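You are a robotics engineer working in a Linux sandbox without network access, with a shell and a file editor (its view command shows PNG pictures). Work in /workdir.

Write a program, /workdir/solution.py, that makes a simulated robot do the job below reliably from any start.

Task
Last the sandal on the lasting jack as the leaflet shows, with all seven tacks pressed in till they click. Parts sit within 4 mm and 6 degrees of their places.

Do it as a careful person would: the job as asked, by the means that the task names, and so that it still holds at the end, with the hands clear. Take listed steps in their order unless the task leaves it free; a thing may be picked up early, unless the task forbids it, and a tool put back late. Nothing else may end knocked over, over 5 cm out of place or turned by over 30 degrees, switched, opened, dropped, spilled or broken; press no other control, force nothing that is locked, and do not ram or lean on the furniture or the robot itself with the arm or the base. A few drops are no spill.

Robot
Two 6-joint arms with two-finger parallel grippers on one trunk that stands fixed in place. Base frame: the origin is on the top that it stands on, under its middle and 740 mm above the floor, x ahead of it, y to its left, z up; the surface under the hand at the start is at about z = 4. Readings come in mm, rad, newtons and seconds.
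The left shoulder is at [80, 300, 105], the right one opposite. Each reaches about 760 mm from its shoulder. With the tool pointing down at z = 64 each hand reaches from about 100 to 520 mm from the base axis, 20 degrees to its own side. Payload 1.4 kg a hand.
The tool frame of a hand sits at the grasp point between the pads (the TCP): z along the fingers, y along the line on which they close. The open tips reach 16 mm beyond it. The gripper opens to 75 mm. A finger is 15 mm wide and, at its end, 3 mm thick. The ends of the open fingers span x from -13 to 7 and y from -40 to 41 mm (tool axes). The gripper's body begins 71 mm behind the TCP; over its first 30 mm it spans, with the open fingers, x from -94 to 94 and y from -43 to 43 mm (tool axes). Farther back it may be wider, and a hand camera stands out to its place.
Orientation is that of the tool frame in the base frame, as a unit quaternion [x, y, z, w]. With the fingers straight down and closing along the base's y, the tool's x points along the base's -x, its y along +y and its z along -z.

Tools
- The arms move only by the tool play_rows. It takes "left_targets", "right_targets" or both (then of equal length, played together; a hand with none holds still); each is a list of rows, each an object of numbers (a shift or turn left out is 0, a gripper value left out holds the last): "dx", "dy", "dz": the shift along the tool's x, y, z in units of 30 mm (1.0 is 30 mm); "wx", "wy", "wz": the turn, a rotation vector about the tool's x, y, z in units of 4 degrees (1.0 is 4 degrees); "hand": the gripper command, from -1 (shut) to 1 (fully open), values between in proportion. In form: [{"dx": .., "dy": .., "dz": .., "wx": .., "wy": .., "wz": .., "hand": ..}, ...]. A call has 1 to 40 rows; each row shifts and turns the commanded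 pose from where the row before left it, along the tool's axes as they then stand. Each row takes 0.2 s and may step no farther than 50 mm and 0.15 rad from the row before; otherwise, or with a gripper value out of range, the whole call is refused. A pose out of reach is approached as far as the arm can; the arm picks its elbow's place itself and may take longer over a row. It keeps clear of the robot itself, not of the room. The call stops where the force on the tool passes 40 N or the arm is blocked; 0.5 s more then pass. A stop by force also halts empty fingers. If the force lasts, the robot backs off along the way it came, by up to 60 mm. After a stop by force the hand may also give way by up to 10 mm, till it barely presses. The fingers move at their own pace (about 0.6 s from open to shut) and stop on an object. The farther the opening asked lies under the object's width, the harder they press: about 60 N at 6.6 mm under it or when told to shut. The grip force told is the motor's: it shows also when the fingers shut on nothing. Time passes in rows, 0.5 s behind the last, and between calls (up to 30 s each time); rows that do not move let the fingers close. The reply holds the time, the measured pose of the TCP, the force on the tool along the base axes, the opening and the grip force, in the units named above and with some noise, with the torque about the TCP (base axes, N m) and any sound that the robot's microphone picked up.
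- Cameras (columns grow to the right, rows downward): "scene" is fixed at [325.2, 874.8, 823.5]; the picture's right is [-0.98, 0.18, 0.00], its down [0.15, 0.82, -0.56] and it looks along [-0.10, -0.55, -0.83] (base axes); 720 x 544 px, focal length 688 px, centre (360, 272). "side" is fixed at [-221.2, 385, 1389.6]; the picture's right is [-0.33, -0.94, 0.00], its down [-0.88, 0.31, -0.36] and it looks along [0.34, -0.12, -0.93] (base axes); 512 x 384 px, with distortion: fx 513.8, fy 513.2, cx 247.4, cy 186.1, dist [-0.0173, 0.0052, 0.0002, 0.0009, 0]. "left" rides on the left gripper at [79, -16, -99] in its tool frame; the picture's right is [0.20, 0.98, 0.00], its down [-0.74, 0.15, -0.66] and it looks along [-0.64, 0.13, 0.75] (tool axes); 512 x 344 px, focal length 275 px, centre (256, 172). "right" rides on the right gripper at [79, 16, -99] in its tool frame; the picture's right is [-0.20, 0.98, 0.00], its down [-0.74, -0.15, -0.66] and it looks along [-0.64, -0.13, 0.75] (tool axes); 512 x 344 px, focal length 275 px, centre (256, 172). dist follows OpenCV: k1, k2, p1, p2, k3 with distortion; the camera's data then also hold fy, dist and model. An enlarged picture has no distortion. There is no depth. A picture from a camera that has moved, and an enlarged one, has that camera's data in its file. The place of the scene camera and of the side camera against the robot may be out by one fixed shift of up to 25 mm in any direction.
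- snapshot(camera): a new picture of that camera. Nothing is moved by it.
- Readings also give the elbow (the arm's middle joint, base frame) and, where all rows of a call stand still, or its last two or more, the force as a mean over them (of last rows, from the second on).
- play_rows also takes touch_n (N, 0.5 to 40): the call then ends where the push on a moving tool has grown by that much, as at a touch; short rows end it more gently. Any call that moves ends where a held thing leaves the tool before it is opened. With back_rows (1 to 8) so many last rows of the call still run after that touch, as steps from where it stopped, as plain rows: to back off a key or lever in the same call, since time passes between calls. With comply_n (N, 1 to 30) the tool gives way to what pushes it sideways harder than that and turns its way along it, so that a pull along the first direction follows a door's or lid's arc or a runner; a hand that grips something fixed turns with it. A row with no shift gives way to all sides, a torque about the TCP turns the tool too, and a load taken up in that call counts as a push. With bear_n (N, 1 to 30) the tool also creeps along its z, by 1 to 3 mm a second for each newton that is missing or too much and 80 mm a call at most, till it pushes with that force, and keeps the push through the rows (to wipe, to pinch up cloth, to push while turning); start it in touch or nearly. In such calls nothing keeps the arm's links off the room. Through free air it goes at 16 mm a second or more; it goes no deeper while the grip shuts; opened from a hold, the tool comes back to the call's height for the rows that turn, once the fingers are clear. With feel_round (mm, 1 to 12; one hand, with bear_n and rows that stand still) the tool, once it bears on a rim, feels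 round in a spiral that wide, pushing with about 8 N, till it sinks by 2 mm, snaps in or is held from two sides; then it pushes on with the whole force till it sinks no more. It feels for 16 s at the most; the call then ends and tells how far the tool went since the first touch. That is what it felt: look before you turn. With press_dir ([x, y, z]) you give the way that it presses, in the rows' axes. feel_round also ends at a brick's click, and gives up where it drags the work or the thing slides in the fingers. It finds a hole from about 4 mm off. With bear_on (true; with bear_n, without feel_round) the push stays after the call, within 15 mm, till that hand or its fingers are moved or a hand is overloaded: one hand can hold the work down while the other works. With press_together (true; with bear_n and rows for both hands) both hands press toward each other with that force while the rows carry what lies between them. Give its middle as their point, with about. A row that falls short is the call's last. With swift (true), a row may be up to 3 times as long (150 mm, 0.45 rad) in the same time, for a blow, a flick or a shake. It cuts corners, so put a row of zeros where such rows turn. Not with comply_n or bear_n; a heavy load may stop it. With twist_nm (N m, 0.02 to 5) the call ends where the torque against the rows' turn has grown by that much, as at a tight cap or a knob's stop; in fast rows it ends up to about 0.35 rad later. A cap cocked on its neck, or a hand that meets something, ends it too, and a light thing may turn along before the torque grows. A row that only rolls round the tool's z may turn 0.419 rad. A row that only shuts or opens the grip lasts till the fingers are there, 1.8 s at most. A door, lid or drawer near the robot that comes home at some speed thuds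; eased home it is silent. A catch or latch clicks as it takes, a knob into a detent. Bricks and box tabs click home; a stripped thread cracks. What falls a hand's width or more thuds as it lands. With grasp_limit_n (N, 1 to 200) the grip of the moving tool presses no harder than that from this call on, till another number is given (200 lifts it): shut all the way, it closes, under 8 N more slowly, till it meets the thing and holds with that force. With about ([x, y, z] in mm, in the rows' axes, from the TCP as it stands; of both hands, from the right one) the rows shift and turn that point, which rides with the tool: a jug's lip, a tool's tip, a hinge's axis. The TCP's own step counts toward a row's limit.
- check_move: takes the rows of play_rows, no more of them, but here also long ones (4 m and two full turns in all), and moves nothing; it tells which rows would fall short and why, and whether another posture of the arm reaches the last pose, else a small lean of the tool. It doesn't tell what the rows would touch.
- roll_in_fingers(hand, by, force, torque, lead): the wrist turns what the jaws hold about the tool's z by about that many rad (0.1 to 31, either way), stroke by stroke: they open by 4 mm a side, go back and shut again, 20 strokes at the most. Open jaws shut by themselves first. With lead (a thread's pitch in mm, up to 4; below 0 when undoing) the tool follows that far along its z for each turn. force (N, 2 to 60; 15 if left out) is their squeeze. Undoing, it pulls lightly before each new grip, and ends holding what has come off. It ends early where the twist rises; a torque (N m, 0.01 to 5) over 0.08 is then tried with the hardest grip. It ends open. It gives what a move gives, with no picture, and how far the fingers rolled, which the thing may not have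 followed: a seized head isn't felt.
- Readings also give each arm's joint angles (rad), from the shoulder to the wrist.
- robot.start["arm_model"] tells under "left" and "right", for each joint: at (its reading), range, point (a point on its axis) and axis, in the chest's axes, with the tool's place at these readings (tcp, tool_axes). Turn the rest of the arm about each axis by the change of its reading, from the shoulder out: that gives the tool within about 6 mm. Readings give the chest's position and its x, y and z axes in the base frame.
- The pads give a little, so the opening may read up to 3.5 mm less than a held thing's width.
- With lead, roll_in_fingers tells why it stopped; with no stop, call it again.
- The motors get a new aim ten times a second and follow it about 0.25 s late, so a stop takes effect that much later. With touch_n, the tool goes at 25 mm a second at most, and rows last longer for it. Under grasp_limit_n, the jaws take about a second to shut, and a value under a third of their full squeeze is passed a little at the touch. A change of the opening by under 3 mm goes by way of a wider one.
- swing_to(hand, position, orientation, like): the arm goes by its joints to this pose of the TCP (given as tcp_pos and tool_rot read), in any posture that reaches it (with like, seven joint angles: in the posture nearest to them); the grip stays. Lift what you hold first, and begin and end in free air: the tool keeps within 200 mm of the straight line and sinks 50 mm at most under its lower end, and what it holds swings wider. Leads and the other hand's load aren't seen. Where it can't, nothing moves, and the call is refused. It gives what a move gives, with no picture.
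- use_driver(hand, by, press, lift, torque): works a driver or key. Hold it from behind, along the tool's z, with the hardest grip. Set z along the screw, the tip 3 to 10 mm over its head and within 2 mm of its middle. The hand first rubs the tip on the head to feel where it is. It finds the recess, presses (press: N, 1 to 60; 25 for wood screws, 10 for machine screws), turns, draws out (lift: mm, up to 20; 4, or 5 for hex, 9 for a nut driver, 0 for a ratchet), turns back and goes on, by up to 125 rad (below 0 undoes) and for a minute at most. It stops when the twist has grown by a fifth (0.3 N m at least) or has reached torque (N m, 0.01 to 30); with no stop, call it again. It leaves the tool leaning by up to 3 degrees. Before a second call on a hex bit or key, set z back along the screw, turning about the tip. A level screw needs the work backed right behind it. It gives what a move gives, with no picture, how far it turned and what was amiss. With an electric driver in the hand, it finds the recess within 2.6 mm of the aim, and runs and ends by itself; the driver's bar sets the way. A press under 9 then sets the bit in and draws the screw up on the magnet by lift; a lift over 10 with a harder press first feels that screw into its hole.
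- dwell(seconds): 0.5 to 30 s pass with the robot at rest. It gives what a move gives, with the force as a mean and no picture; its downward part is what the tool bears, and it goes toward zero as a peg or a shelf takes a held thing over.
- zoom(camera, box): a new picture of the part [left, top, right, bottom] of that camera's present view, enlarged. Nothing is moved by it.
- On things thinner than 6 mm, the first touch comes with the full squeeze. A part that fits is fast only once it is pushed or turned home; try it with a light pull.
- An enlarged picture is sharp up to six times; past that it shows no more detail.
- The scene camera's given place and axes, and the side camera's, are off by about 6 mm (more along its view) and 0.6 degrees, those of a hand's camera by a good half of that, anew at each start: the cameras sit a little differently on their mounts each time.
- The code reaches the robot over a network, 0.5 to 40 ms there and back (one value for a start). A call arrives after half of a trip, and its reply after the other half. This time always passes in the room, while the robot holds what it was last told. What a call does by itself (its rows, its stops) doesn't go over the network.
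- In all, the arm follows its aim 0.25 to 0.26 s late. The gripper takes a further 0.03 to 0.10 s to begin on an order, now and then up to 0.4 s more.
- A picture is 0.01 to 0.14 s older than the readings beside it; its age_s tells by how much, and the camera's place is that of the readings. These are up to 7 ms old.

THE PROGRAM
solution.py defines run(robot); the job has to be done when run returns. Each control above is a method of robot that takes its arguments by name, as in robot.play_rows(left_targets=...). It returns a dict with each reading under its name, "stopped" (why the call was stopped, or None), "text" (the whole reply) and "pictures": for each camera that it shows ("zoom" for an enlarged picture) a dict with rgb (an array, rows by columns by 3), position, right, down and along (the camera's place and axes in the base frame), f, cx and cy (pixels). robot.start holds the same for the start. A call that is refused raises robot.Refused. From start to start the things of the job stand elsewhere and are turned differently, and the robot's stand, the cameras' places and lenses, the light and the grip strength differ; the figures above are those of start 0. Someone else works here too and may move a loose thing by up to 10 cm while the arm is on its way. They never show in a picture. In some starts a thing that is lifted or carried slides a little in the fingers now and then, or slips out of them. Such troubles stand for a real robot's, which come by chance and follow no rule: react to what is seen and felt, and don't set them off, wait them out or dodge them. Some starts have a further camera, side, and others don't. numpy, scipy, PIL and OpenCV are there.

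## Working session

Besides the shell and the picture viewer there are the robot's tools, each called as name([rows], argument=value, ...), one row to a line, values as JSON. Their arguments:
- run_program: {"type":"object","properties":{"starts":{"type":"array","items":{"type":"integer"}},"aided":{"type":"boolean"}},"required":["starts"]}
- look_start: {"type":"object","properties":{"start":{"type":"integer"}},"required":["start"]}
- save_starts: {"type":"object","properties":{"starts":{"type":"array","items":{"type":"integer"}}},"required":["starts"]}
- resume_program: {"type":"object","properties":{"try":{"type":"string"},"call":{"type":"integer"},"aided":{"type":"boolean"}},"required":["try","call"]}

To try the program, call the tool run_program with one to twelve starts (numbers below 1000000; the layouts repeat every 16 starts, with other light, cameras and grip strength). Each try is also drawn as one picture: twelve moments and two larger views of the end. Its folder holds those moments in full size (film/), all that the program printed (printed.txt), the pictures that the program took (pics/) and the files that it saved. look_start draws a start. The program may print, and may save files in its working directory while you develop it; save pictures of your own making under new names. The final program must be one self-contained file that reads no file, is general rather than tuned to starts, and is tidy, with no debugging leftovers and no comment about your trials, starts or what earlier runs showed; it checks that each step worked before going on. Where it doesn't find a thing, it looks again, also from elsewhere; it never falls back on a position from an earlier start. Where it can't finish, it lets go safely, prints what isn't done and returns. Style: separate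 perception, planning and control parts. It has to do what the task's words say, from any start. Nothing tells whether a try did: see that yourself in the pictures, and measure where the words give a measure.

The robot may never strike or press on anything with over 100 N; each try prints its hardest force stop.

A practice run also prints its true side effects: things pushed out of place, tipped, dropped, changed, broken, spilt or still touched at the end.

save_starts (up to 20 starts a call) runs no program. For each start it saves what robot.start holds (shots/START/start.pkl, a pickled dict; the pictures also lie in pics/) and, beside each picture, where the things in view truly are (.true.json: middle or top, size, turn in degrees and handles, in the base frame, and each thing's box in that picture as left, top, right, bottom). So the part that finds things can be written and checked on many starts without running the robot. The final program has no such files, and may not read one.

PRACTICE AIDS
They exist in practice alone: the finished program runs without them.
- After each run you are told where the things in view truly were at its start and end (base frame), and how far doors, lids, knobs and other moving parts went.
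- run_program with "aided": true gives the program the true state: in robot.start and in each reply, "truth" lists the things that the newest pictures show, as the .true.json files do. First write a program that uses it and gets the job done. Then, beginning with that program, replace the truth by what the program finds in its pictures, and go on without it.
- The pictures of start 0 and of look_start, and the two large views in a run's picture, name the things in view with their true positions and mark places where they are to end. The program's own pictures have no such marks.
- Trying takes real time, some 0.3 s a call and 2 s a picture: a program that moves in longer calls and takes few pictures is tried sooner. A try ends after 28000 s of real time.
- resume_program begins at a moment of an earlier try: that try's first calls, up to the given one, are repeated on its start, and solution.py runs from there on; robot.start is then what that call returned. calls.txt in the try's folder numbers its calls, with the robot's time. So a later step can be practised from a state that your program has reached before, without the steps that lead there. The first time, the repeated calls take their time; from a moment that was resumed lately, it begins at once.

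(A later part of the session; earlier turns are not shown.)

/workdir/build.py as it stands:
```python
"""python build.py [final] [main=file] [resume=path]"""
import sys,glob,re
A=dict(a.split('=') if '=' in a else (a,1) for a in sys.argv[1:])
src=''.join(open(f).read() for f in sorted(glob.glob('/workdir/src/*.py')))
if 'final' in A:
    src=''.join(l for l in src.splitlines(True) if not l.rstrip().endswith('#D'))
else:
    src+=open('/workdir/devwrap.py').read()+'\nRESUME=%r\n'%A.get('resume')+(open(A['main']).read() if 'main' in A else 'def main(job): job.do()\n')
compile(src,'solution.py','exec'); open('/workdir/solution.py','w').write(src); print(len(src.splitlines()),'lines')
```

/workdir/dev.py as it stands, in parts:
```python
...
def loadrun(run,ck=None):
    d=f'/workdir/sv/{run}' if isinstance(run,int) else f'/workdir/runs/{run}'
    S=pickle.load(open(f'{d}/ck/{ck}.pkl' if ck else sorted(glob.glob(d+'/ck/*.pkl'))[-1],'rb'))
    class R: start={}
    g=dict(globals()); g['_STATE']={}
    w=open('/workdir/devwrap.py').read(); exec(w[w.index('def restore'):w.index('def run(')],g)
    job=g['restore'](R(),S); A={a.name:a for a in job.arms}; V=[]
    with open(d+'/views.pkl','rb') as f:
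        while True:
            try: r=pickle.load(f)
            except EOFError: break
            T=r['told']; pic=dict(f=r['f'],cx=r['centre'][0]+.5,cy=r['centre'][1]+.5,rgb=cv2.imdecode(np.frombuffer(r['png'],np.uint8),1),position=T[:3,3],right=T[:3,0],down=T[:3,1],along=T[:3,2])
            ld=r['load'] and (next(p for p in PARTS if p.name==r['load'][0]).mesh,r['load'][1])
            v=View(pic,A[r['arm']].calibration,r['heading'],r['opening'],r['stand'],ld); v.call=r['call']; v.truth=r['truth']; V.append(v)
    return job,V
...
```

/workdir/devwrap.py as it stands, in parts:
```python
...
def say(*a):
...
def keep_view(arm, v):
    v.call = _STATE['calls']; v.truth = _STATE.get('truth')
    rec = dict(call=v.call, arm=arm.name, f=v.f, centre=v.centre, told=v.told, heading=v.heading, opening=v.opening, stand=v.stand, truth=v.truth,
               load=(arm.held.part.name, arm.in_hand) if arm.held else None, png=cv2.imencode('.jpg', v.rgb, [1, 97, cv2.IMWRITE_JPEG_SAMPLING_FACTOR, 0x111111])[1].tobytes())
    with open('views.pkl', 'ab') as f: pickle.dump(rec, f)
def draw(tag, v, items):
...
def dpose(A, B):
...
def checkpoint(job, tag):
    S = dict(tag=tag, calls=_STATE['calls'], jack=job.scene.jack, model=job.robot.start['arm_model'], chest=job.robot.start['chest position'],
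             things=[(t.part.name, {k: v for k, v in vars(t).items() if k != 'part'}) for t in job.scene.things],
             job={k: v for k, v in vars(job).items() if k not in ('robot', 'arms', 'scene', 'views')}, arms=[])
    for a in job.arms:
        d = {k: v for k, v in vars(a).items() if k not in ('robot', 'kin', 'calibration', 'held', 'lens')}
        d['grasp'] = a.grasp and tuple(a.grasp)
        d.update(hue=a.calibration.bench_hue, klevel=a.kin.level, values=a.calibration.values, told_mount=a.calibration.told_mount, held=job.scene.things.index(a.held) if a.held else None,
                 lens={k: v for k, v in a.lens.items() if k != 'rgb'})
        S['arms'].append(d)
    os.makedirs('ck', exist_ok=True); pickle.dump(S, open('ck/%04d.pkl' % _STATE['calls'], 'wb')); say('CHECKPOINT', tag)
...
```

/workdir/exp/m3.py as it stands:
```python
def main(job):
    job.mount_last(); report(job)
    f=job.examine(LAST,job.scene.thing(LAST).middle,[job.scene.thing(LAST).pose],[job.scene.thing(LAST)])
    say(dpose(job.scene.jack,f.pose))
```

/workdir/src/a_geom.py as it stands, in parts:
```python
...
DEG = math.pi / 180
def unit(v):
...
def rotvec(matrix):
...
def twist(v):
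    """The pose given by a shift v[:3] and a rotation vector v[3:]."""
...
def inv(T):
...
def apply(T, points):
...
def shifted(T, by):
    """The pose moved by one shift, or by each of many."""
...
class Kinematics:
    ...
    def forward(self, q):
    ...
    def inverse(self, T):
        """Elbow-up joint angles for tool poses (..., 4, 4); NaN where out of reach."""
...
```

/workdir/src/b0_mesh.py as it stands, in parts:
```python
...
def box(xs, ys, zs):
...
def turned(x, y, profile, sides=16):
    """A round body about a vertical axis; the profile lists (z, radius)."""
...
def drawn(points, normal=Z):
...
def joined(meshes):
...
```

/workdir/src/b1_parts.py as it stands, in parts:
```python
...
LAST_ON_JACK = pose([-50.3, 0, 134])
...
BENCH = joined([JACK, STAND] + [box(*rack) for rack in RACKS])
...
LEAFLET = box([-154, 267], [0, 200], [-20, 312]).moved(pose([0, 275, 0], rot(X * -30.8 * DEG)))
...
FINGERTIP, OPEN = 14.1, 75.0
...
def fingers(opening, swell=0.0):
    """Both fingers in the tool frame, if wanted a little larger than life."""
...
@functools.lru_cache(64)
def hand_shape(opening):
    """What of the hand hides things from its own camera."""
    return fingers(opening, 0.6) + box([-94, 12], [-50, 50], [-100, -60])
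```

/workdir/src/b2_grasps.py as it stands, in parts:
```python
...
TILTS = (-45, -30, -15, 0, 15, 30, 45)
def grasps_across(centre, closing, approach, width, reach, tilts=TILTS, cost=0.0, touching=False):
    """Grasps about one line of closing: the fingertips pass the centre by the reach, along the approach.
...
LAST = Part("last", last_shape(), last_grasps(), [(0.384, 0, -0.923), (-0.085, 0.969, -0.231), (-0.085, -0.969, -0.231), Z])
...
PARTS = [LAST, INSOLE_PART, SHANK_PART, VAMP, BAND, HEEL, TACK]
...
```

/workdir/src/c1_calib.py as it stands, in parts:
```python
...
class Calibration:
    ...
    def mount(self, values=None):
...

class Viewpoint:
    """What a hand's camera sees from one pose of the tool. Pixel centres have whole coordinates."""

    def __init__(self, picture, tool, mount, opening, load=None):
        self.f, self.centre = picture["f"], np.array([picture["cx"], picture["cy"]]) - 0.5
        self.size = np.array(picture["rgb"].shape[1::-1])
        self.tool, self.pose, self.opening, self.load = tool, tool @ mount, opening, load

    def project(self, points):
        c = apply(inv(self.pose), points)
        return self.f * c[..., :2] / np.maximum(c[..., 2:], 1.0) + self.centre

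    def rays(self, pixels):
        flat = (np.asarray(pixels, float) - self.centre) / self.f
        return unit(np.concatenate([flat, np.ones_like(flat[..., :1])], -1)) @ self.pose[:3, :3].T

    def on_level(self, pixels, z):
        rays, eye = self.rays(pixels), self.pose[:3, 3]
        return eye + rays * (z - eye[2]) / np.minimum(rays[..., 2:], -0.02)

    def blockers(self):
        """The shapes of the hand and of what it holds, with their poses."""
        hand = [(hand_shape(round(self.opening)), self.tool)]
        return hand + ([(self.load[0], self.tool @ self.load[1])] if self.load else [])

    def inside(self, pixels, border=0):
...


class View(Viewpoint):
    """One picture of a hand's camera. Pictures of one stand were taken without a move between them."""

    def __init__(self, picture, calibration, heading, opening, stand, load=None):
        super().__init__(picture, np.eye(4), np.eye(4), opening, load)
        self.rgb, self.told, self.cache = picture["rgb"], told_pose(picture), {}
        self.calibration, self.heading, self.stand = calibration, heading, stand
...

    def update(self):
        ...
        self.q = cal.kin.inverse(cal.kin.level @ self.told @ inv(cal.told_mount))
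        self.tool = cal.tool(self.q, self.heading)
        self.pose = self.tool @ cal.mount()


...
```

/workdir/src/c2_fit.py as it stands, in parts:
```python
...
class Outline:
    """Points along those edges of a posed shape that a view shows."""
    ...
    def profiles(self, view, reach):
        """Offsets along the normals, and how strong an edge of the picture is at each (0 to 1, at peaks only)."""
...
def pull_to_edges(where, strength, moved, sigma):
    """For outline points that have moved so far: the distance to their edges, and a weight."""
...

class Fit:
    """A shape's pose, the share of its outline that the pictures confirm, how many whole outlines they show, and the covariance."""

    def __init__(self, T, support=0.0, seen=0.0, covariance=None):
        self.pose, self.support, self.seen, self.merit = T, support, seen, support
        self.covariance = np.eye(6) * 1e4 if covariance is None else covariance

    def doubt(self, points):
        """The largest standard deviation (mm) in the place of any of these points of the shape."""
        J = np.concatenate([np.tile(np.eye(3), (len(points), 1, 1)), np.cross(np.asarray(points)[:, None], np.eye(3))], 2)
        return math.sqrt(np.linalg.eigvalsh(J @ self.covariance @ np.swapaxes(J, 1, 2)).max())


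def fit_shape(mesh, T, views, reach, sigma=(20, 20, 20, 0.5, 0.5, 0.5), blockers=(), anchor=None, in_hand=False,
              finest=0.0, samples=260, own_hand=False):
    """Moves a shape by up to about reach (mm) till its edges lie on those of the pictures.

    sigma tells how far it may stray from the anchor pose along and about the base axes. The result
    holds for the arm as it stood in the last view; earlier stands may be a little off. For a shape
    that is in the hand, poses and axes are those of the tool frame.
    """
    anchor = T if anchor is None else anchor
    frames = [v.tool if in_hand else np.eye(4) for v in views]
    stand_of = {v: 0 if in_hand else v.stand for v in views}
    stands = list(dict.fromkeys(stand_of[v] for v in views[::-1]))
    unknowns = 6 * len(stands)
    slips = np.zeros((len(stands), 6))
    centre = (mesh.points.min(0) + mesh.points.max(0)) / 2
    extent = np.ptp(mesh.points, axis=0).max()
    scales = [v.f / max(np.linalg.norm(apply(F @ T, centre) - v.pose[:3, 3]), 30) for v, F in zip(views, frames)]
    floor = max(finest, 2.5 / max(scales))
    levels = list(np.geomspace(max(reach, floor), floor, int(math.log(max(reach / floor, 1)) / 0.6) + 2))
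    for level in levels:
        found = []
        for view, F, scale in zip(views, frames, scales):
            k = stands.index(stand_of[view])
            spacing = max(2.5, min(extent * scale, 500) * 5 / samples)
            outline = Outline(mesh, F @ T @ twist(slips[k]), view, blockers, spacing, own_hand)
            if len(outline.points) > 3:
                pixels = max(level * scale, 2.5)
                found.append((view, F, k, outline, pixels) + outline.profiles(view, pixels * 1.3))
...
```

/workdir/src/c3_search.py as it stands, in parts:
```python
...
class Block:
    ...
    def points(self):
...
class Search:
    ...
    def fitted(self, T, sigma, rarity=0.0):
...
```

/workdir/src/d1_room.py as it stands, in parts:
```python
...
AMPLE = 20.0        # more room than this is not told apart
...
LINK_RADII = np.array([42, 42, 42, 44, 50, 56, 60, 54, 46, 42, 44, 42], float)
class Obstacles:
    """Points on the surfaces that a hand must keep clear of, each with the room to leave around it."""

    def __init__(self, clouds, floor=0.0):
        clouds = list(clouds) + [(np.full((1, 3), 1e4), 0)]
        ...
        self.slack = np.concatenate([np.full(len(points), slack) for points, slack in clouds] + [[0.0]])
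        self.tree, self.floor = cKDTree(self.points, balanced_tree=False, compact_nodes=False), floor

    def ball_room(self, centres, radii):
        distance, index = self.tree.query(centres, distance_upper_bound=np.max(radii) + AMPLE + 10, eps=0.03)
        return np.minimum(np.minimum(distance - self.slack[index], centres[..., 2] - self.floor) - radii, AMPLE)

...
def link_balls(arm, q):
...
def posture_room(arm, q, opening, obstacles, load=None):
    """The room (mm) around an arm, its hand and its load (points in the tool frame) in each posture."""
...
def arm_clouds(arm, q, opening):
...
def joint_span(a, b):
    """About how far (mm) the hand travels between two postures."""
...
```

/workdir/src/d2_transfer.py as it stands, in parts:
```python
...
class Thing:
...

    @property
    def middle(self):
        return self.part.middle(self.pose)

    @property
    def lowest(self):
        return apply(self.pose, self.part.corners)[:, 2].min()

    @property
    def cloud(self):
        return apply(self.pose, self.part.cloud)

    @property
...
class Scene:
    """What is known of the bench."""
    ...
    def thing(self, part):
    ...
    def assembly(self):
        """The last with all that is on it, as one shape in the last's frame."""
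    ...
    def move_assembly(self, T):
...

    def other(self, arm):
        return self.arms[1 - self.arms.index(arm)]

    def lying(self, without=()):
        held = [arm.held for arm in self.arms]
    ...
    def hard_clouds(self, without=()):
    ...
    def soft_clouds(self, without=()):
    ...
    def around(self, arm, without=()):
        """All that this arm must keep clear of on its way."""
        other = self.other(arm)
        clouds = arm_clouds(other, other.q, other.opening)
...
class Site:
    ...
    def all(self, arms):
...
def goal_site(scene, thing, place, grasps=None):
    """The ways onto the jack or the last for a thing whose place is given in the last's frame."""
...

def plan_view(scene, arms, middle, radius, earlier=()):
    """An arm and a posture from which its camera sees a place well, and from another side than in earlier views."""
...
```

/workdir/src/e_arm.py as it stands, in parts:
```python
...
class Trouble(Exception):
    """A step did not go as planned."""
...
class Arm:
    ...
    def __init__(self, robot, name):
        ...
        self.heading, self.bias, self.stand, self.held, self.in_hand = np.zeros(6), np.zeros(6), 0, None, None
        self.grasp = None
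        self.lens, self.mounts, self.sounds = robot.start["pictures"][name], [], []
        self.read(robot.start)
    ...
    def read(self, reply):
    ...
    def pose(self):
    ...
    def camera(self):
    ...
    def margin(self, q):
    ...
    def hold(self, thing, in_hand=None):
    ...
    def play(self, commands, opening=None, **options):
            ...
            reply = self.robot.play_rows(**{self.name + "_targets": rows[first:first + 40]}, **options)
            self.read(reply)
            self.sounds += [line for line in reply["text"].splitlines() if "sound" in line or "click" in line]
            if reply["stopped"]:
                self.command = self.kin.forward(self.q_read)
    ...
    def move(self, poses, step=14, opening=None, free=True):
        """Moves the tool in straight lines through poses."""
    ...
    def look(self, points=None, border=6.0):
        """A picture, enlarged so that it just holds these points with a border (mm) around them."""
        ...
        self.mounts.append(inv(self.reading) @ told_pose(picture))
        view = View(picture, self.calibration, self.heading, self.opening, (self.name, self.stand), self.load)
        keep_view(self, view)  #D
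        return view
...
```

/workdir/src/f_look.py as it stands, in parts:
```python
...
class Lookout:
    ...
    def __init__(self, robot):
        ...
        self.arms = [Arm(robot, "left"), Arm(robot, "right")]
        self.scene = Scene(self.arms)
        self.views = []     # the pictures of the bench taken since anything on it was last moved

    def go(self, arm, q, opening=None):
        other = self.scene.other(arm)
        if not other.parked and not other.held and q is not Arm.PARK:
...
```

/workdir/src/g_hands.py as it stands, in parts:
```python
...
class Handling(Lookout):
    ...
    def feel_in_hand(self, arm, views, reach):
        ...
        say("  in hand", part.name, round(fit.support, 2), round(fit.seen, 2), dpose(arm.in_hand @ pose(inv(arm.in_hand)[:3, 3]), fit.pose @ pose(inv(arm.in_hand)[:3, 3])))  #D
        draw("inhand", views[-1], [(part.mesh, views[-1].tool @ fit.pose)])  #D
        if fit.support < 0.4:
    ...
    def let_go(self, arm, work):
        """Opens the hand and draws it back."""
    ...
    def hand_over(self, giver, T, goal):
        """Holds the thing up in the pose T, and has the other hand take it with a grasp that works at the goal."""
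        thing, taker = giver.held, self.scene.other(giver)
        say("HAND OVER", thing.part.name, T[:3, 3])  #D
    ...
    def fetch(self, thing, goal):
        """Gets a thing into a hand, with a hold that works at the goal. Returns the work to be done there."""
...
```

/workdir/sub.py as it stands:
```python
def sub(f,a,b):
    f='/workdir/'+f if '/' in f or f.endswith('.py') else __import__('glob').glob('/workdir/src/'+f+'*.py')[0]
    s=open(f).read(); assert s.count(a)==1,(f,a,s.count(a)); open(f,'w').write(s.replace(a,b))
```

```bash
cd /workdir; python - <<'E'
from sub import sub
s=open('src/c2_fit.py').read()
s=s[:s.index('class Fit:')]+'''class Fit:
    """A shape's pose, the share of its outline that the pictures confirm, and how many whole outlines they show."""

    def __init__(self, T, support=0.0, seen=0.0):
        self.pose, self.support, self.seen, self.merit = T, support, seen, support


class Body:
    """A shape to be fitted. sigma tells how far it may stray from its pose, along and about the base axes.

    For a shape in a hand (the holder is the arm's name), the pose and the axes are those of the tool frame.
    """

    def __init__(self, mesh, T, sigma, holder=None):
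        self.mesh, self.pose, self.sigma, self.holder = mesh, T, np.array(sigma, float), holder
        self.centre = (mesh.points.min(0) + mesh.points.max(0)) / 2

    def frame(self, view):
        return view.tools[self.holder] if self.holder else np.eye(4)

    def scale(self, view):
        return view.f / max(np.linalg.norm(apply(self.frame(view) @ self.pose, self.centre) - view.pose[:3, 3]), 30)

    def strays(self, T):
        """How far a pose strays, in sigmas, and how that changes with a twist of the pose."""
        R = T[:3, :3]
        stray = np.r_[apply(T, self.centre) - apply(self.pose, self.centre), rotvec(R @ self.pose[:3, :3].T)]
        return stray / self.sigma, np.block([[R, R @ np.cross(self.centre, np.eye(3))], [np.zeros((3, 3)), R]]) / self.sigma[:, None]


def fit_shapes(bodies, views, reach, blockers=(), samples=260, own_hand=False):
    """Moves shapes by up to about reach (mm) till their edges lie on those of the pictures.

    The result holds for the arm as it stood in the last view; at the other stands, the arms may have been a little off.
    """
    poses, stands = [body.pose for body in bodies], list(dict.fromkeys(view.stand for view in views[::-1]))
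    looseness = [1e-3] + [1 if stand[0] == stands[0][0] else 1.9 for stand in stands[1:]]
    stiffness = 1 / np.outer(looseness, [0.6] * 3 + [0.12 * DEG] * 3).ravel() ** 2
    slips, own = np.zeros((len(stands), 6)), 6 * len(bodies)
    pivot = pose(apply(bodies[0].frame(views[-1]) @ poses[0], bodies[0].centre))

    def stand_of(n, view):
        return 0 if bodies[n].holder == view.stand[0] else stands.index(view.stand)

    def placed(n, view):
        return pivot @ twist(slips[stand_of(n, view)]) @ inv(pivot) @ bodies[n].frame(view) @ poses[n]

    floor, fits = 2.5 / max(body.scale(view) for body in bodies for view in views), [Fit(T) for T in poses]
    for level in np.geomspace(max(reach, floor), floor, int(math.log(max(reach / floor, 1)) / 0.6) + 2):
        found = []
        for (n, body), view in itertools.product(enumerate(bodies), views):
            others = [(other.mesh, placed(m, view)) for m, other in enumerate(bodies) if not other.holder]
            spacing = max(2.5, min(np.ptp(body.mesh.points, axis=0).max() * body.scale(view), 500) * 5 / samples)
            outline = Outline(body.mesh, placed(n, view), view, list(blockers) + others, spacing, own_hand)
            if len(outline.points) > 3:
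                pixels = max(level * body.scale(view), 2.5)
                found.append((n, view, outline, pixels) + outline.profiles(view, pixels * 1.3))
        for narrow in (0.55, 0.42, 0.32):
            H, pull = np.diag(np.r_[np.zeros(own), stiffness]), np.r_[np.zeros(own), stiffness * slips.ravel()]
            tally = np.zeros((len(bodies), 3))
            for n, view, outline, pixels, where, strength in found:
                T, k = placed(n, view), own + 6 * stand_of(n, view)
                c = apply(inv(view.pose) @ T, outline.points)
                flat = c[:, :2] / c[:, 2:]
                moved = ((view.f * flat + view.centre - outline.pixels) * outline.normals).sum(1)
                miss, weight, best = pull_to_edges(where, strength, moved, narrow * pixels)
                push = view.f / c[:, 2:] * np.c_[outline.normals, -(outline.normals * flat).sum(1)] @ view.pose[:3, :3].T
                J = np.zeros((len(c), len(H)))
                J[:, 6 * n:6 * n + 6] = np.c_[push @ T[:3, :3], np.cross(outline.points, push @ T[:3, :3])]
                J[:, k:k + 6] = np.c_[push, np.cross(apply(inv(pivot) @ T, outline.points), push)]
                weighted = J.T * weight / (narrow * pixels * 1.5) ** 2
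                H, pull = H + weighted @ J, pull + weighted @ miss
                tally[n] += np.minimum(best * 2, 1).sum(), len(c), len(c) / outline.possible
            for n, body in enumerate(bodies):
                stray, J = body.strays(poses[n])
                H[6 * n:6 * n + 6, 6 * n:6 * n + 6] += J.T @ J
                pull[6 * n:6 * n + 6] += J.T @ stray
            steps = -np.linalg.solve(H, pull).reshape(-1, 6)
            poses, slips = [T @ twist(step) for T, step in zip(poses, steps)], slips + steps[len(bodies):]
            fits = [Fit(T, good / max(count, 1), seen) for T, (good, count, seen) in zip(poses, tally)]
    for n, fit in enumerate(fits):  #D
        fit.drawn = {view: placed(n, view) for view in views}  #D
    return fits


def fit_shape(mesh, T, views, reach, sigma, blockers=(), holder=None, **options):
    return fit_shapes([Body(mesh, T, sigma, holder)], views, reach, blockers, **options)[0]
'''
open('src/c2_fit.py','w').write(s)
E
grep -n "fit_shape\|doubt\|finest\|anchor" src/*.py | grep -v '^src/c2'; sed -n 235,279p src/c1_calib.py
```

```text
src/c1_calib.py:257:    fit = fit_shape(shape, np.eye(4), views, 3.0, (3, 3, 3, 0.01, 0.01, 0.01), in_hand=True, own_hand=True, samples=500)
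src/c3_search.py:188:        fit = fit_shape(self.part.mesh, T, self.views[:5], 2 * self.step, sigma, self.blockers, samples=160)
src/c3_search.py:240:    best.pose = fit_shape(BENCH, fit_shape(JACK, best.pose, views, 3, loose).pose, views, 3, loose, samples=600).pose
src/f_look.py:96:        """Adds to the scene what the present pictures show of a kind of part; doubtful ones get a closer look."""
src/g_hands.py:17:        fit = fit_shape(thing.part.mesh, thing.pose, views, reach, (8, 8, 2.5, tilt, tilt, 0.15), self.scene.blockers(thing))
src/g_hands.py:38:        fit = fit_shape(part.mesh, arm.in_hand, views, reach, (3, 0.7, 3, 0.04, 0.12, 0.04), in_hand=True)
src/h_job.py:29:        fit = fit_shape(self.shape, self.base, self.views, reach, (5, 5, 4, 0.012, 0.012, 0.03), samples=500)
src/h_job.py:30:        say("  base", round(fit.support, 2), round(fit.seen, 2), "doubt %.2f" % fit.doubt(self.focus), (apply(fit.pose, self.focus) - apply(self.base, self.focus)).mean(0).round(1), dpose(self.base, fit.pose))  #D
        g = summed(cam, count, ct @ r).ravel() - WV @ point_pull.ravel()
        H, pull = moves.T @ S @ moves + np.diag(sigma ** -2), moves.T @ g + x / sigma ** 2
        for cal, tie in ties:
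            own = slice(cals.index(cal) * size, (cals.index(cal) + 1) * size)
            miss = tie(x[own])
            J = np.array([(tie(x[own] + step) - miss) / step.sum() for step in np.diag(1e-3 * cal.SIGMA)])
            H[own, own] += J @ J.T
            pull[own] += J @ miss
        step = -np.linalg.solve(H, pull)
        x += step
        points -= (V @ (point_pull + np.swapaxes(W, 1, 2) @ (moves @ step)[:, None]))[..., 0].clip(-60, 60)
    for n, cal in enumerate(cals):
        cal.values = x[n * size:(n + 1) * size].copy()
    for view in views:
        view.update()
    return np.bincount(cam[length < 1], minlength=count)


def finger_tie(views):
    """Ties a camera's mount to where its pictures show the open fingers."""
    cal = views[0].calibration
    shape = fingers(round(np.mean([v.opening for v in views]), 1))
    fit = fit_shape(shape, np.eye(4), views, 3.0, (3, 3, 3, 0.01, 0.01, 0.01), in_hand=True, own_hand=True, samples=500)
    say("finger fit", round(fit.support, 2), fit.pose[:3, 3], rotvec(fit.pose) / DEG)  #D
    seen = inv(cal.mount()) @ fit.pose

    def miss(values):
        T = cal.mount(values) @ seen
        return np.r_[T[:3, 3] / 0.12, rotvec(T) / (0.3 * DEG)] * (fit.support > 0.5)

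    return cal, miss


def calibrate(views):
    """Calibrates both arms from pictures of the bench. Returns the number of good keypoints in each picture."""
    features, ties = [keypoints(v) for v in views], []
    for tolerance, ratio, loose in ((0.2, 0.72, 25), (0.03, 0.8, 6), (0.006, 0.85, 2)):
        pairs = link_keypoints(views, features, tolerance, ratio)
        tracks = chain_links(pairs) if tolerance < 0.1 else [[(i, m), (j, n)] for i, m, j, n in pairs]
        if len(tracks) < 30:
            return np.zeros(len(views), int)
        if tolerance < 0.01:
            ties = [finger_tie([v for v in views if v.calibration is cal]) for cal in {v.calibration for v in views}]
        support = adjust_bundle(views, features, tracks, loose, ties)
    return support
```

```bash
cd /workdir; python - <<'E'
from sub import sub
sub('c1','''    """What a hand's camera sees from one pose of the tool. Pixel centres have whole coordinates."""

    def __init__(self, picture, tool, mount, opening, load=None):
        self.f, self.centre = picture["f"], np.array([picture["cx"], picture["cy"]]) - 0.5
        self.size = np.array(picture["rgb"].shape[1::-1])
        self.tool, self.pose, self.opening, self.load = tool, tool @ mount, opening, load
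''','''    """What a hand's camera sees; the other hand may stand beside it. Pixel centres have whole coordinates."""

    def __init__(self, picture, mount, hand, beside=None):
        self.f, self.centre = picture["f"], np.array([picture["cx"], picture["cy"]]) - 0.5
        self.size = np.array(picture["rgb"].shape[1::-1])
        self.pose, self.hand, self.beside = hand.tool @ mount, hand, beside

    def tool(self, name):
        return (self.hand if self.hand.name == name else self.beside).tool
''')
sub('c1','''class Viewpoint:''','''Hand = collections.namedtuple("Hand", "name tool opening load")      # a load is a shape with its pose in the tool frame


class Viewpoint:''')
sub('c1','''        """The shapes of the hand and of what it holds, with their poses."""
        hand = [(hand_shape(round(self.opening)), self.tool)]
        return hand + ([(self.load[0], self.tool @ self.load[1])] if self.load else [])
''','''        """The shapes of the hands and of what they hold, with their poses."""
        hands = [hand for hand in (self.hand, self.beside) if hand]
        return ([(hand_shape(round(hand.opening), hand is self.beside), hand.tool) for hand in hands]
                + [(hand.load[0], hand.tool @ hand.load[1]) for hand in hands if hand.load])
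''')
sub('c1','''    def __init__(self, picture, calibration, heading, opening, stand, load=None):
        super().__init__(picture, np.eye(4), np.eye(4), opening, load)
''','''    def __init__(self, picture, calibration, heading, stand, hand, beside=None):
        super().__init__(picture, np.eye(4), hand, beside)
''')
sub('c1','''        self.tool = cal.tool(self.q, self.heading)
        self.pose = self.tool @ cal.mount()
''','''        self.hand = self.hand._replace(tool=cal.tool(self.q, self.heading))
        self.pose = self.hand.tool @ cal.mount()
''')
sub('c1','[v.opening for v in views]','[v.hand.opening for v in views]')
sub('c1','in_hand=True, own_hand','holder=views[0].hand.name, own_hand')
sub('c2','view.tools[self.holder]','view.tool(self.holder)')
sub('c2','bodies[n].holder == view.stand[0]','bodies[n].holder == view.hand.name')
sub('b1','''def hand_shape(opening):
    """What of the hand hides things from its own camera."""
    return fingers(opening, 0.6) + box([-94, 12], [-50, 50], [-100, -60])
''','''def hand_shape(opening, whole):
    """What of a hand hides things from its own camera, or all of it."""
    front = [fingers(opening, 0.6), box([-94, 12], [-50, 50], [-100, -60])]
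    return joined(front + whole * [turned(-44, 0, [(-200, 38), (-100, 38)], 8), box([68, 102], [-32, 32], [-122, -88])])
''')
sub('e_','''        view = View(picture, self.calibration, self.heading, self.opening, (self.name, self.stand), self.load)
''','''        view = View(picture, self.calibration, self.heading, (self.name, self.stand), self.hand, self.beside)
''')
sub('e_','''    @property
    def load(self):
        return (self.held.part.mesh, self.in_hand) if self.held else None

    def viewpoint(self, tool):
        return Viewpoint(self.lens, tool, self.calibration.mount(), self.opening, self.load)
''','''    @property
    def hand(self):
        return Hand(self.name, self.pose, self.opening, self.held and (self.held.part.mesh, self.in_hand))

    @property
    def beside(self):
        return None if self.partner.parked else self.partner.hand

    def viewpoint(self, q):
        return Viewpoint(self.lens, self.calibration.mount(), self.hand._replace(tool=self.kin.forward(q)), self.beside)
''')
sub('e_','        self.grasp = None\n','        self.grasp = self.partner = None\n')
sub('e_','''            self.read(reply)
''','''            self.read(reply)
            self.partner.read(reply)
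''')
sub('f_','''        self.scene = Scene(self.arms)
''','''        self.arms[0].partner, self.arms[1].partner = self.arms[::-1]
        self.scene = Scene(self.arms)
''')
sub('d2','''    def other(self, arm):
        return self.arms[1 - self.arms.index(arm)]

''','')
sub('d2','other = self.other(arm)','other = arm.partner')
sub('f_','other = self.scene.other(arm)','other = arm.partner')
sub('g_','self.scene.other(giver)','giver.partner')
sub('g_','in_hand=True)','holder=arm.name)')
sub('g_','views[-1].tool @ fit.pose','views[-1].hand.tool @ fit.pose')
sub('g_','''        for view in views:
            view.load = arm.load
''','')
s=open('src/d2_transfer.py').read()
s=s[:s.index('def plan_view(')]+'''def sightlines(arm, middle, outward, distance, rng):
    """The postures in which the camera looks past the fingers at a place, from these directions and distances."""
    def frames(z, y):
        x = unit(np.cross(y, z))
        return np.stack([x, np.cross(z, x), z], -1)

    aim = unit(np.c_[rng.uniform([-0.3, -0.36], [0.3, -0.28], (len(outward), 2)), np.ones(len(outward))])
    cameras = shifted(np.eye(4), middle + outward * distance[:, None])
    cameras[:, :3, :3] = frames(-outward, rng.normal(size=outward.shape)) @ np.swapaxes(frames(aim, Y), 1, 2)
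    return arm.kin.inverse(cameras @ inv(arm.calibration.mount()))


def plan_view(scene, arms, middle, radius, earlier=()):
    """An arm and a posture from which its camera sees a place well, and from another side than in earlier views."""
    rng, count, choices = np.random.default_rng(sum(arm.stand for arm in arms)), 1500, []
    sight = Obstacles([(points[np.linalg.norm(points - middle, axis=1) > radius + 6], 0) for points, _ in scene.hard_clouds()], -1e4)
    for arm in arms:
        outward = unit(rng.normal(size=(count, 3)) * [0.55, 0.55, 0] + Z)
        distance = 170 + 1.4 * radius + rng.uniform(0, 150, count)
        q = sightlines(arm, middle, outward, distance, rng)
        cost = joint_span(q, arm.q) / 500 + distance / 200 + 3 * (1 - outward[:, 2]) + arm.parked * 0.7
        for view in earlier:
            cost += 4 * np.maximum(0.6 - np.linalg.norm(outward - unit(view.pose[:3, 3] - middle), axis=1), 0)
        good = np.flatnonzero(arm.margin(q) > 0.12)
        good = good[np.argsort(cost[good])[:120]]
        rays = middle + outward[good, None] * np.arange(10, 170, 7)[:, None]
        cost[good] += 3 * (sight.ball_room(rays, 0.0).min(1) < min(radius / 2 + 4, 15))
        choices += [(cost[k], arm, q[k]) for k in good]
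    around = Obstacles(scene.hard_clouds() + scene.soft_clouds())
    for _, arm, q in sorted(choices, key=lambda choice: choice[0]):
        if posture_room(arm, q[None], OPEN, around)[0] > 14:
            return arm, q
    return None


def plan_watch(scene, arm, shapes, focus, eyes):
    """A posture in which an arm watches the other one's work, or None.

    Its camera is to see much of each posed shape near the focus, and across the lines of sight from the given eyes.
    """
    rng, count, worker, middle = np.random.default_rng(arm.stand), 5000, arm.partner, focus.mean(0)
    outward = unit(np.c_[rng.normal(size=(count, 2)), 0.1 + np.abs(rng.normal(size=count))])
    distance = rng.uniform(230, 430, count)
    q = sightlines(arm, middle, outward, distance, rng)
    cost = joint_span(q, arm.q) / 900 + distance / 400 + sum(1.2 * (outward @ unit(eye - middle)) ** 2 for eye in eyes)
    good = np.flatnonzero(arm.margin(q) > 0.12)
    rays = middle + outward[good, None] * distance[good, None, None] * np.linspace(0.1, 1, 16)[:, None]
    apart = np.linalg.norm(rays[:, :, None] - link_balls(worker, worker.q)[0], axis=3) - LINK_RADII
    good = good[apart.min((1, 2), initial=AMPLE) > 15]
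    busy = [(points, slack + 25) for points, slack in arm_clouds(worker, worker.q, worker.opening)]
    busy += [(apply(T, mesh.points), 25.0) for mesh, T in shapes]
    obstacles, chosen = Obstacles(scene.hard_clouds() + scene.soft_clouds() + busy, reach=35), []
    for k in good[np.argsort(cost[good])]:
        if len(chosen) < 14 and (outward[chosen] @ outward[k] < 0.96).all() and posture_room(arm, q[k][None], OPEN, obstacles)[0] > 14:
            chosen.append(k)

    def merit(k):
        view, total = arm.viewpoint(q[k]), -cost[k]
        for mesh, T in shapes:
            outline = Outline(mesh, T, view, shapes + [(LEAFLET, scene.jack)], 1.5)
            away = cKDTree(focus).query(apply(T, outline.points))[0]
            total += math.log(8 + (1.5 * outline.depth / view.f / (1 + (away / 25) ** 2)).sum())
        return total

    return q[max(chosen, key=merit)] if chosen else None
'''
open('src/d2_transfer.py','w').write(s)
sub('d1','def __init__(self, clouds, floor=0.0):','def __init__(self, clouds, floor=0.0):')
sub('d1','np.max(radii) + AMPLE + 10','np.max(radii) + AMPLE + self.most_slack')
sub('d1','''        self.tree, self.floor =''','''        self.most_slack = max(slack for _, slack in clouds)
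        self.tree, self.floor =''')
sub('d2',', reach=35)',')')
sub('devwrap.py',"opening=v.opening, stand=v.stand,","opening=v.hand.opening, stand=v.stand, beside=v.beside and (v.beside.name, v.beside.tool, v.beside.opening, (arm.partner.held.part.name, arm.partner.in_hand) if arm.partner.held else None),")
sub('devwrap.py',"('robot', 'kin', 'calibration', 'held', 'lens')","('robot', 'kin', 'calibration', 'held', 'lens', 'partner')")
sub('dev.py',"v=View(pic,A[r['arm']].calibration,r['heading'],r['opening'],r['stand'],ld);","b=r.get('beside'); b=b and Hand(*b[:3],b[3] and (next(p for p in PARTS if p.name==b[3][0]).mesh,b[3][1]))\n            v=View(pic,A[r['arm']].calibration,r['heading'],r['stand'],Hand(r['arm'],np.eye(4),r['opening'],ld),b);")
E
grep -n "\.tool\b\|\.opening\|\.load" src/c*.py | head -20
cat > src/h_job.py <<'E'


# ======================================================================
# Control: bringing a held thing to its place, by sight
# ======================================================================

class Mounting:
    """A held thing on its way onto the jack or the last (the base). The other arm watches from the side.

    Poses of the thing, and the focus (the points that matter most once it is in place), are in the base's frame.
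    """

    def __init__(self, job, arm, place, focus, border):
        self.job, self.scene, self.thing, self.arm = job, job.scene, arm.held, arm
        if self.thing.part is LAST:
            self.shape, self.base = BENCH, self.scene.jack
        else:
            self.shape, self.base = self.scene.assembly(), self.scene.thing(LAST).pose
        self.focus, self.own, self.border = np.array(focus, float), apply(inv(place), focus), border

    def tool(self, T):
        """The tool pose that gives the thing this pose on the base."""
        return self.base @ T @ inv(self.arm.in_hand)

    def miss(self, T):
        """How far the thing's points of the focus are from where the pose T puts them."""
        return apply(inv(self.base) @ self.thing.pose, self.own) - apply(T, self.own)

    def pictures(self, moves):
        """Pictures from the watching arm, after each of so many moves or else from where it is; then one from the hand itself."""
        arm, watcher, views = self.arm, self.arm.partner, []
        points = np.r_[apply(self.base, self.focus), apply(self.thing.pose, self.own)]
        shapes = [(self.shape, self.base), (self.thing.part.mesh, self.thing.pose)]
        for _ in range(moves):
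            q = plan_watch(self.scene, watcher, shapes, points, [arm.camera[:3, 3]] + [view.pose[:3, 3] for view in views])
            if q is not None:
                self.job.go(watcher, q, OPEN)
                views.append(watcher.look(points, self.border))
        if not views and not watcher.parked:
            views.append(watcher.look(points, self.border))
        return views + [arm.look(points, self.border)]

    def measure(self, reach, moves=0):
        """Updates the poses of the base and of the thing in the fingers; they may be off by about reach (mm)."""
        arm, name, views = self.arm, self.thing.part.name, self.pictures(moves)
        for reach in (reach, reach + 5):
            loose = reach / 6
            base = Body(self.shape, self.base, loose * np.array([4, 4, 3, 0.012, 0.012, 0.03]))
            held = Body(self.thing.part.mesh, arm.in_hand, loose * np.array([4, 1.5, 4, 0.05, 0.15, 0.05]), arm.name)
            base, held = fit_shapes([base, held], views, reach, samples=450)
            say("  measured %.2f %.2f | %.2f %.2f" % (base.support, base.seen, held.support, held.seen), "base", (apply(inv(self.base) @ base.pose, self.focus) - self.focus).mean(0).round(1), (rotvec(inv(self.base) @ base.pose) / DEG).round(1), "held", (apply(held.pose, self.own) - apply(arm.in_hand, self.own)).mean(0).round(1), (rotvec(held.pose @ inv(arm.in_hand)) / DEG).round(1))  #D
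            for view in views:  #D
                draw("m", view, [(self.shape, base.drawn[view]), (self.thing.part.mesh, held.drawn[view])])  #D
            if min(base.support, held.support) > 0.55:
                break
        if held.support < 0.45:
            raise Trouble(f"the {name} is not held as it should be")
        if base.support < 0.45:
            raise Trouble(f"the place for the {name} is not where it was")
        self.base = base.pose
        arm.hold(self.thing, held.pose)
        if self.thing.part is not LAST:
            self.scene.move_assembly(base.pose)

    def come_near(self, T):
        self.job.reach(self.arm, self.tool(T))
        self.measure(7, moves=2)

    def line_up(self, poses, within=0.5):
        """Moves the thing freely through poses, and corrects the last one by sight."""
        self.arm.move([self.tool(T) for T in poses], 8)
        for _ in range(3):
            self.settle(poses[-1], within)
            self.measure(2.5)
            say("  lined up", self.miss(poses[-1]).round(1).tolist())  #D
            if np.abs(self.miss(poses[-1])[:, :2]).max() < 1.4 * within:
                return
        self.settle(poses[-1], within)

    def settle(self, T, within=0.5):
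        self.arm.settle(self.tool(T), apply(self.arm.in_hand, self.own.mean(0)), within)

    def go_on(self, poses, step=4):
        """Moves the thing on through poses, where it may touch. Returns how far it stays from the last one."""
        self.arm.move([self.tool(T) for T in poses], step, free=False)
        say("  short", self.miss(poses[-1]).round(1).tolist(), (rotvec(inv(self.base @ poses[-1]) @ self.thing.pose) / DEG).round(1), self.arm.force)  #D
        return self.miss(poses[-1]).mean(0)


# ======================================================================
# The job
# ======================================================================

class Job(Handling):
    def mount_last(self):
        last = self.scene.thing(LAST)
        work = self.fetch(last, goal_site(self.scene, last, pose()))
        checkpoint(self, "last held")  #D
        mounting = Mounting(self, work.arm, LAST_ON_JACK, [(-19.5, 0, 61), (19.5, 0, 61), (60, 0, 100)], 75)
        mounting.come_near(shifted(LAST_ON_JACK, 58 * Z))
        mounting.line_up([shifted(LAST_ON_JACK, 41 * Z)])
        checkpoint(self, "last lined up")  #D
        for z in (27, 14, 6, 2, -2, -5):
            mounting.go_on([shifted(LAST_ON_JACK, z * Z)])
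        mounting.measure(2.5)
        say(dpose(mounting.base, last.pose))
        self.let_go(work.arm, work)
        last.placed = True
E
python - <<'E'
from sub import sub
sub('b2','((74, 0), (62, 0.2), (86, 0.4), (48, 0.8)):\n        grasps += grasps_across((x, 0, 0), Y, -Z, 51.6, 26, (-60,) + TILTS + (60,), cost)','((74, 0), (62, 0.2), (86, 0.4), (48, 0.8)):\n        grasps += grasps_across((x, 0, 0), Y, -Z, 51.6, 26, (-60,) + TILTS + (60,), cost)')
sub('b2','cost + 0.4 * (tilt / 45) ** 2','cost + 0.4 * (tilt / 45) ** 2')
E
python build.py main=exp/m3.py resume=/workdir/runs/017_start2/ck/0085.pkl
```

```text
src/c1_calib.py:54:        self.pose, self.hand, self.beside = hand.tool @ mount, hand, beside
src/c1_calib.py:57:        return (self.hand if self.hand.name == name else self.beside).tool
src/c1_calib.py:74:        return ([(hand_shape(round(hand.opening), hand is self.beside), hand.tool) for hand in hands]
src/c1_calib.py:75:                + [(hand.load[0], hand.tool @ hand.load[1]) for hand in hands if hand.load])
src/c1_calib.py:93:        self.hand = self.hand._replace(tool=cal.tool(self.q, self.heading))
src/c1_calib.py:94:        self.pose = self.hand.tool @ cal.mount()
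src/c1_calib.py:198:            P[own] = cal.tool(q, heading, values) @ cal.mount(values)
src/c1_calib.py:263:    shape = fingers(round(np.mean([v.hand.opening for v in views]), 1))
src/c2_fit.py:110:        return view.tool(self.holder) if self.holder else np.eye(4)
2595 lines
```

resume_program(try="017_start2", call=85)

```text
start 2: the program ran to its end; ended at 214 s after 20 calls; force stops 0; side effects: jack last is still touched; picture: runs/018_start2/film.png
truly, at the start (base frame, mm): flat-soled last middle [423.0, 127.0, 56.0], turned -90.0 degrees; punched insole middle [413.0, -143.0, 15.0], turned -90.0 degrees; short shank middle [499.0, -163.0, 1.0], turned -156.0 degrees; pink vamp strap middle [367.0, 88.0, 17.0], turned 22.0 degrees; glitter toe band middle [125.0, -108.0, 16.0], turned 66.0 degrees; gold heel piece middle [145.0, 32.0, 14.0], turned -105.0 degrees; lasting tack middle [346.0, -87.0, 6.0], turned 18.0 degrees; lasting tack middle [210.0, -99.0, 6.0], turned 26.0 degrees; lasting tack middle [181.0, 302.0, 6.0], turned -167.0 degrees; lasting tack middle [510.0, 169.0, 6.0], turned -107.0 degrees; lasting tack middle [518.0, -29.0, 6.0], turned 117.0 degrees; lasting tack middle [189.0, 106.0, 6.0], turned 90.0 degrees; lasting tack middle [332.0, 315.0, 6.0], turned -172.0 degrees; jewel stud middle [438.0, -394.0, 22.0], turned 0.0 degrees; bent shank middle [258.0, -372.0, 35.0], turned 0.0 degrees; tall silver strap middle [470.0, -462.0, 34.0], turned 0.0 degrees
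truly, at the end (base frame, mm): flat-soled last middle [277.0, -38.0, 118.0], turned -91.0 degrees; punched insole middle [413.0, -143.0, 15.0], turned -90.0 degrees; short shank middle [499.0, -163.0, 1.0], turned -156.0 degrees; pink vamp strap middle [367.0, 88.0, 17.0], turned 22.0 degrees; glitter toe band middle [125.0, -108.0, 16.0], turned 66.0 degrees; gold heel piece middle [145.0, 32.0, 14.0], turned -105.0 degrees; lasting tack middle [346.0, -87.0, 6.0], turned 18.0 degrees; lasting tack middle [210.0, -99.0, 6.0], turned 26.0 degrees; lasting tack middle [181.0, 302.0, 6.0], turned -167.0 degrees; lasting tack middle [510.0, 169.0, 6.0], turned -107.0 degrees; lasting tack middle [518.0, -29.0, 6.0], turned 117.0 degrees; lasting tack middle [189.0, 106.0, 6.0], turned 90.0 degrees; lasting tack middle [332.0, 315.0, 6.0], turned -172.0 degrees; bent shank middle [258.0, -372.0, 35.0], turned 0.0 degrees; lasting leaflet middle [649.0, 14.0, 133.0], turned -90.0 degrees; left footbed middle [311.0, -454.0, 33.0], turned 0.0 degrees
Traceback (most recent call last):
  File "solution.py", line 2583, in run
    main(job)
    ~~~~^^^^^
  File "solution.py", line 2593, in main
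    job.mount_last(); report(job)
    ~~~~~~~~~~~~~~^^
  File "solution.py", line 2518, in mount_last
    mounting.measure(2.5)
    ~~~~~~~~~~~~~~~~^^^^^
  File "solution.py", line 2470, in measure
    raise Trouble(f"the {name} is not held as it should be")
<run_path>.Trouble: the last is not held as it should be
```

```bash
cd /workdir; ./lg; ./ov - '*_m'
```

```text
/workdir/runs/018_start2
  85    0s cpu  1| CHECKPOINT last held
  91  196s cpu  2|   measured 0.69 1.03 | 0.87 1.73 base [-0.5  0.4  2. ] [-0.1 -0.5 -0.2] held [-0.1 -0.1  0. ] [ 0.2  0.3 -0. ]
  97  200s cpu  3|   measured 0.61 0.57 | 0.84 1.23 base [ 0.2 -0.4  0.2] [ 0.1 -0.   0. ] held [-0.1  0.1 -0. ] [-0.1  0.   0.1]
  97  200s cpu  3|   lined up [[-0.1, 0.3, -1.0], [-0.1, 0.1, -1.2], [0.0, -0.1, -1.3]]
  97  200s cpu  3| CHECKPOINT last lined up
  98  202s cpu  3|   short [[1.8, -0.5, 8.7], [1.8, -0.3, 9.4], [1.0, -0.4, 10.2]] [ 0.5 -1.   0.4] [-0.5  0.7 -2.1]
  99  204s cpu  3|   short [[11.2, 1.2, 12.5], [11.1, 0.7, 14.4], [9.1, -0.8, 16.4]] [ 1.3 -2.9 -0.7] [-1.   1.4  0.8]
 100  206s cpu  3|   short [[14.3, 2.4, 17.3], [14.2, 1.9, 20.0], [11.4, 0.4, 22.7]] [ 1.4 -3.9 -0.7] [-2.1 -0.8  2.8]
 101  209s cpu  3|   short [[14.9, 2.8, 19.7], [14.8, 2.2, 22.5], [11.9, 0.7, 25.3]] [ 1.4 -4.1 -0.8] [-1.  -0.3  4.3]
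 102  211s cpu  3|   short [[16.8, 3.9, 20.8], [16.6, 3.2, 23.9], [13.4, 1.3, 27.0]] [ 1.7 -4.6 -1. ] [-1.1 -0.9  3.4]
 103  214s cpu  3|   short [[18.7, 3.9, 20.4], [18.6, 3.1, 23.7], [15.1, 1.1, 27.0]] [ 1.7 -4.9 -1.2] [ 1.6 -3.8  3.1]
 105  214s cpu  3|   measured 0.60 0.45 | 0.27 1.25 base [ 1.7 -1.5 -1.7] [ 0.3 -0.2  0.1] held [-0.9  0.9  0.4] [-0.7  0.5  0.6]
 105  214s cpu  3|   measured 0.62 0.47 | 0.32 1.27 base [ 1.8  0.3 -1. ] [ 0.   0.1 -0.3] held [-4.1  3.6  1.3] [-2.2 -0.5  3. ]
 105  214s cpu  3| Traceback (most recent call last):
<run_path>.Trouble: the last is not held as it should be

 105  214s cpu  3| CHECKPOINT end
 105  214s cpu  3| real 41.11432218551636
['0088_m', '0090_m', '0091_m', '0096_m', '0097_m', '0104_m', '0105_m']
```

View /tmp/a.png

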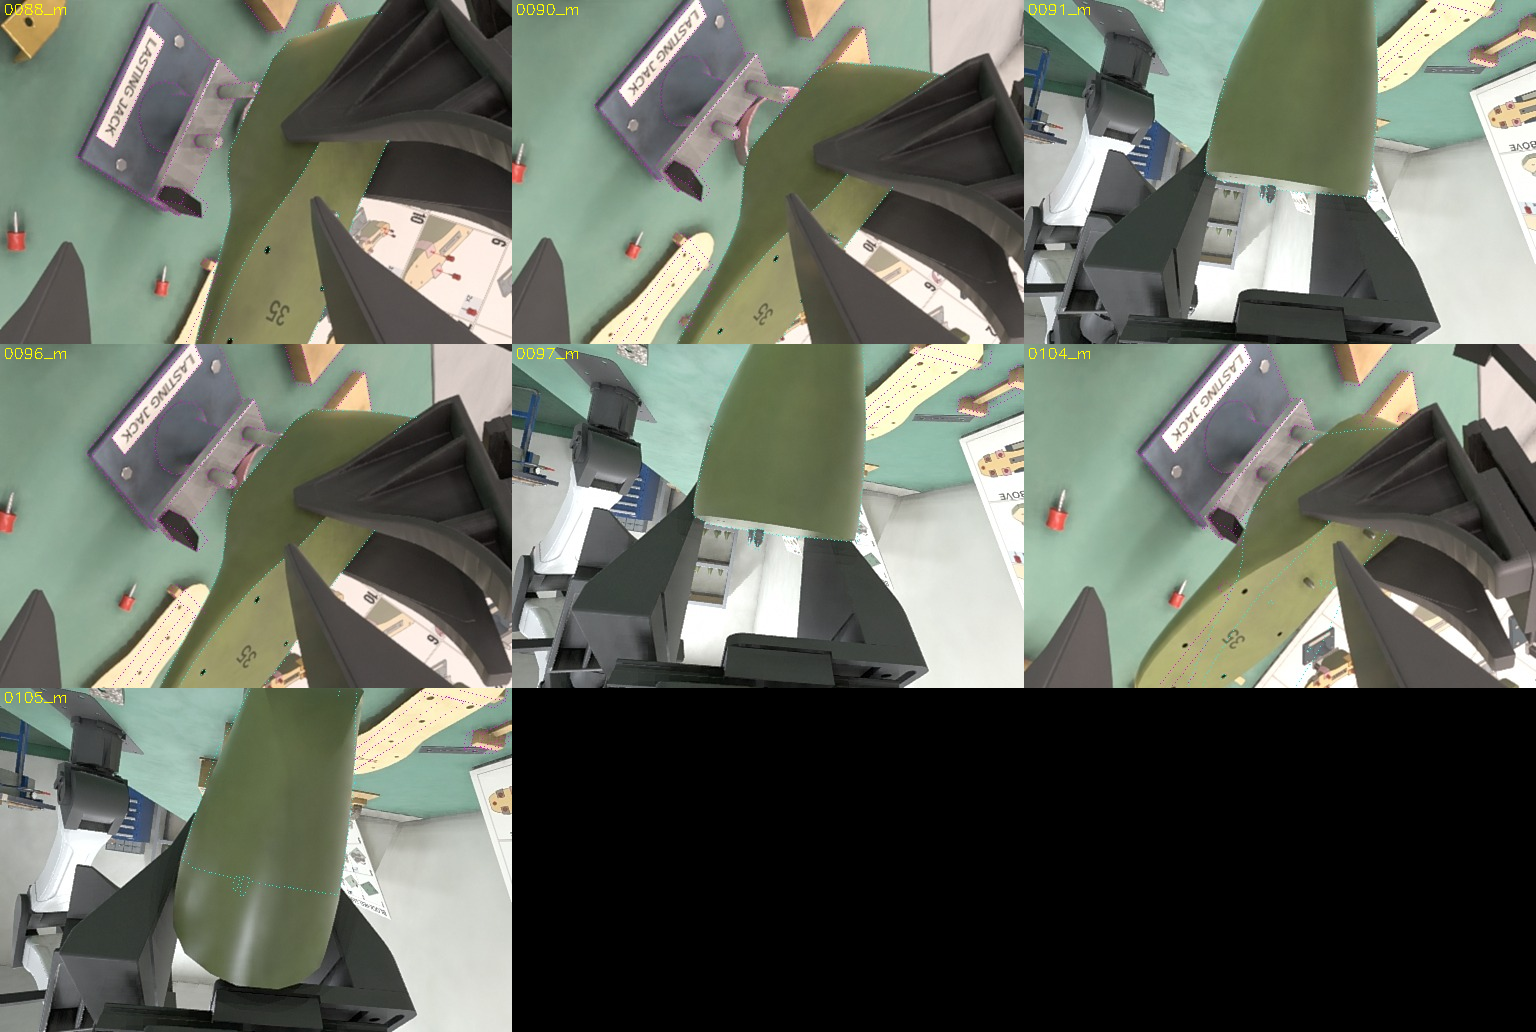

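```bash
cd /workdir; cat > exp/m3.py <<'E'
def main(job):
    arm=job.arms[0]
    m = Mounting(job, arm, LAST_ON_JACK, [(-19.5, 0, 61), (19.5, 0, 61), (60, 0, 100)], 75)
    m.measure(4); m.measure(2)
    for dx,dy in ((0,0),(-1.5,0),(1.5,0),(-3,0),(3,0),(0,1.5),(0,-1.5),(0,3),(0,-3)):
        T=shifted(LAST_ON_JACK,(dx,dy,0))
        arm.move([m.tool(shifted(T,42*Z))],4); arm.move([m.tool(shifted(T,38*Z))],4); m.settle(shifted(T,38*Z),0.4)
        out=[m.miss(LAST_ON_JACK)[0].round(1).tolist()]
        for z in (35.5,33,30.5):
            arm.move([m.tool(shifted(T,z*Z))],3,free=False); out.append(m.miss(LAST_ON_JACK)[0].round(1).tolist())
        say(dx,dy,out)
    arm.move([m.tool(shifted(LAST_ON_JACK,42*Z))],4); m.measure(4)
E
python build.py main=exp/m3.py resume=/workdir/runs/018_start2/ck/0097.pkl
```

```text
2603 lines
```

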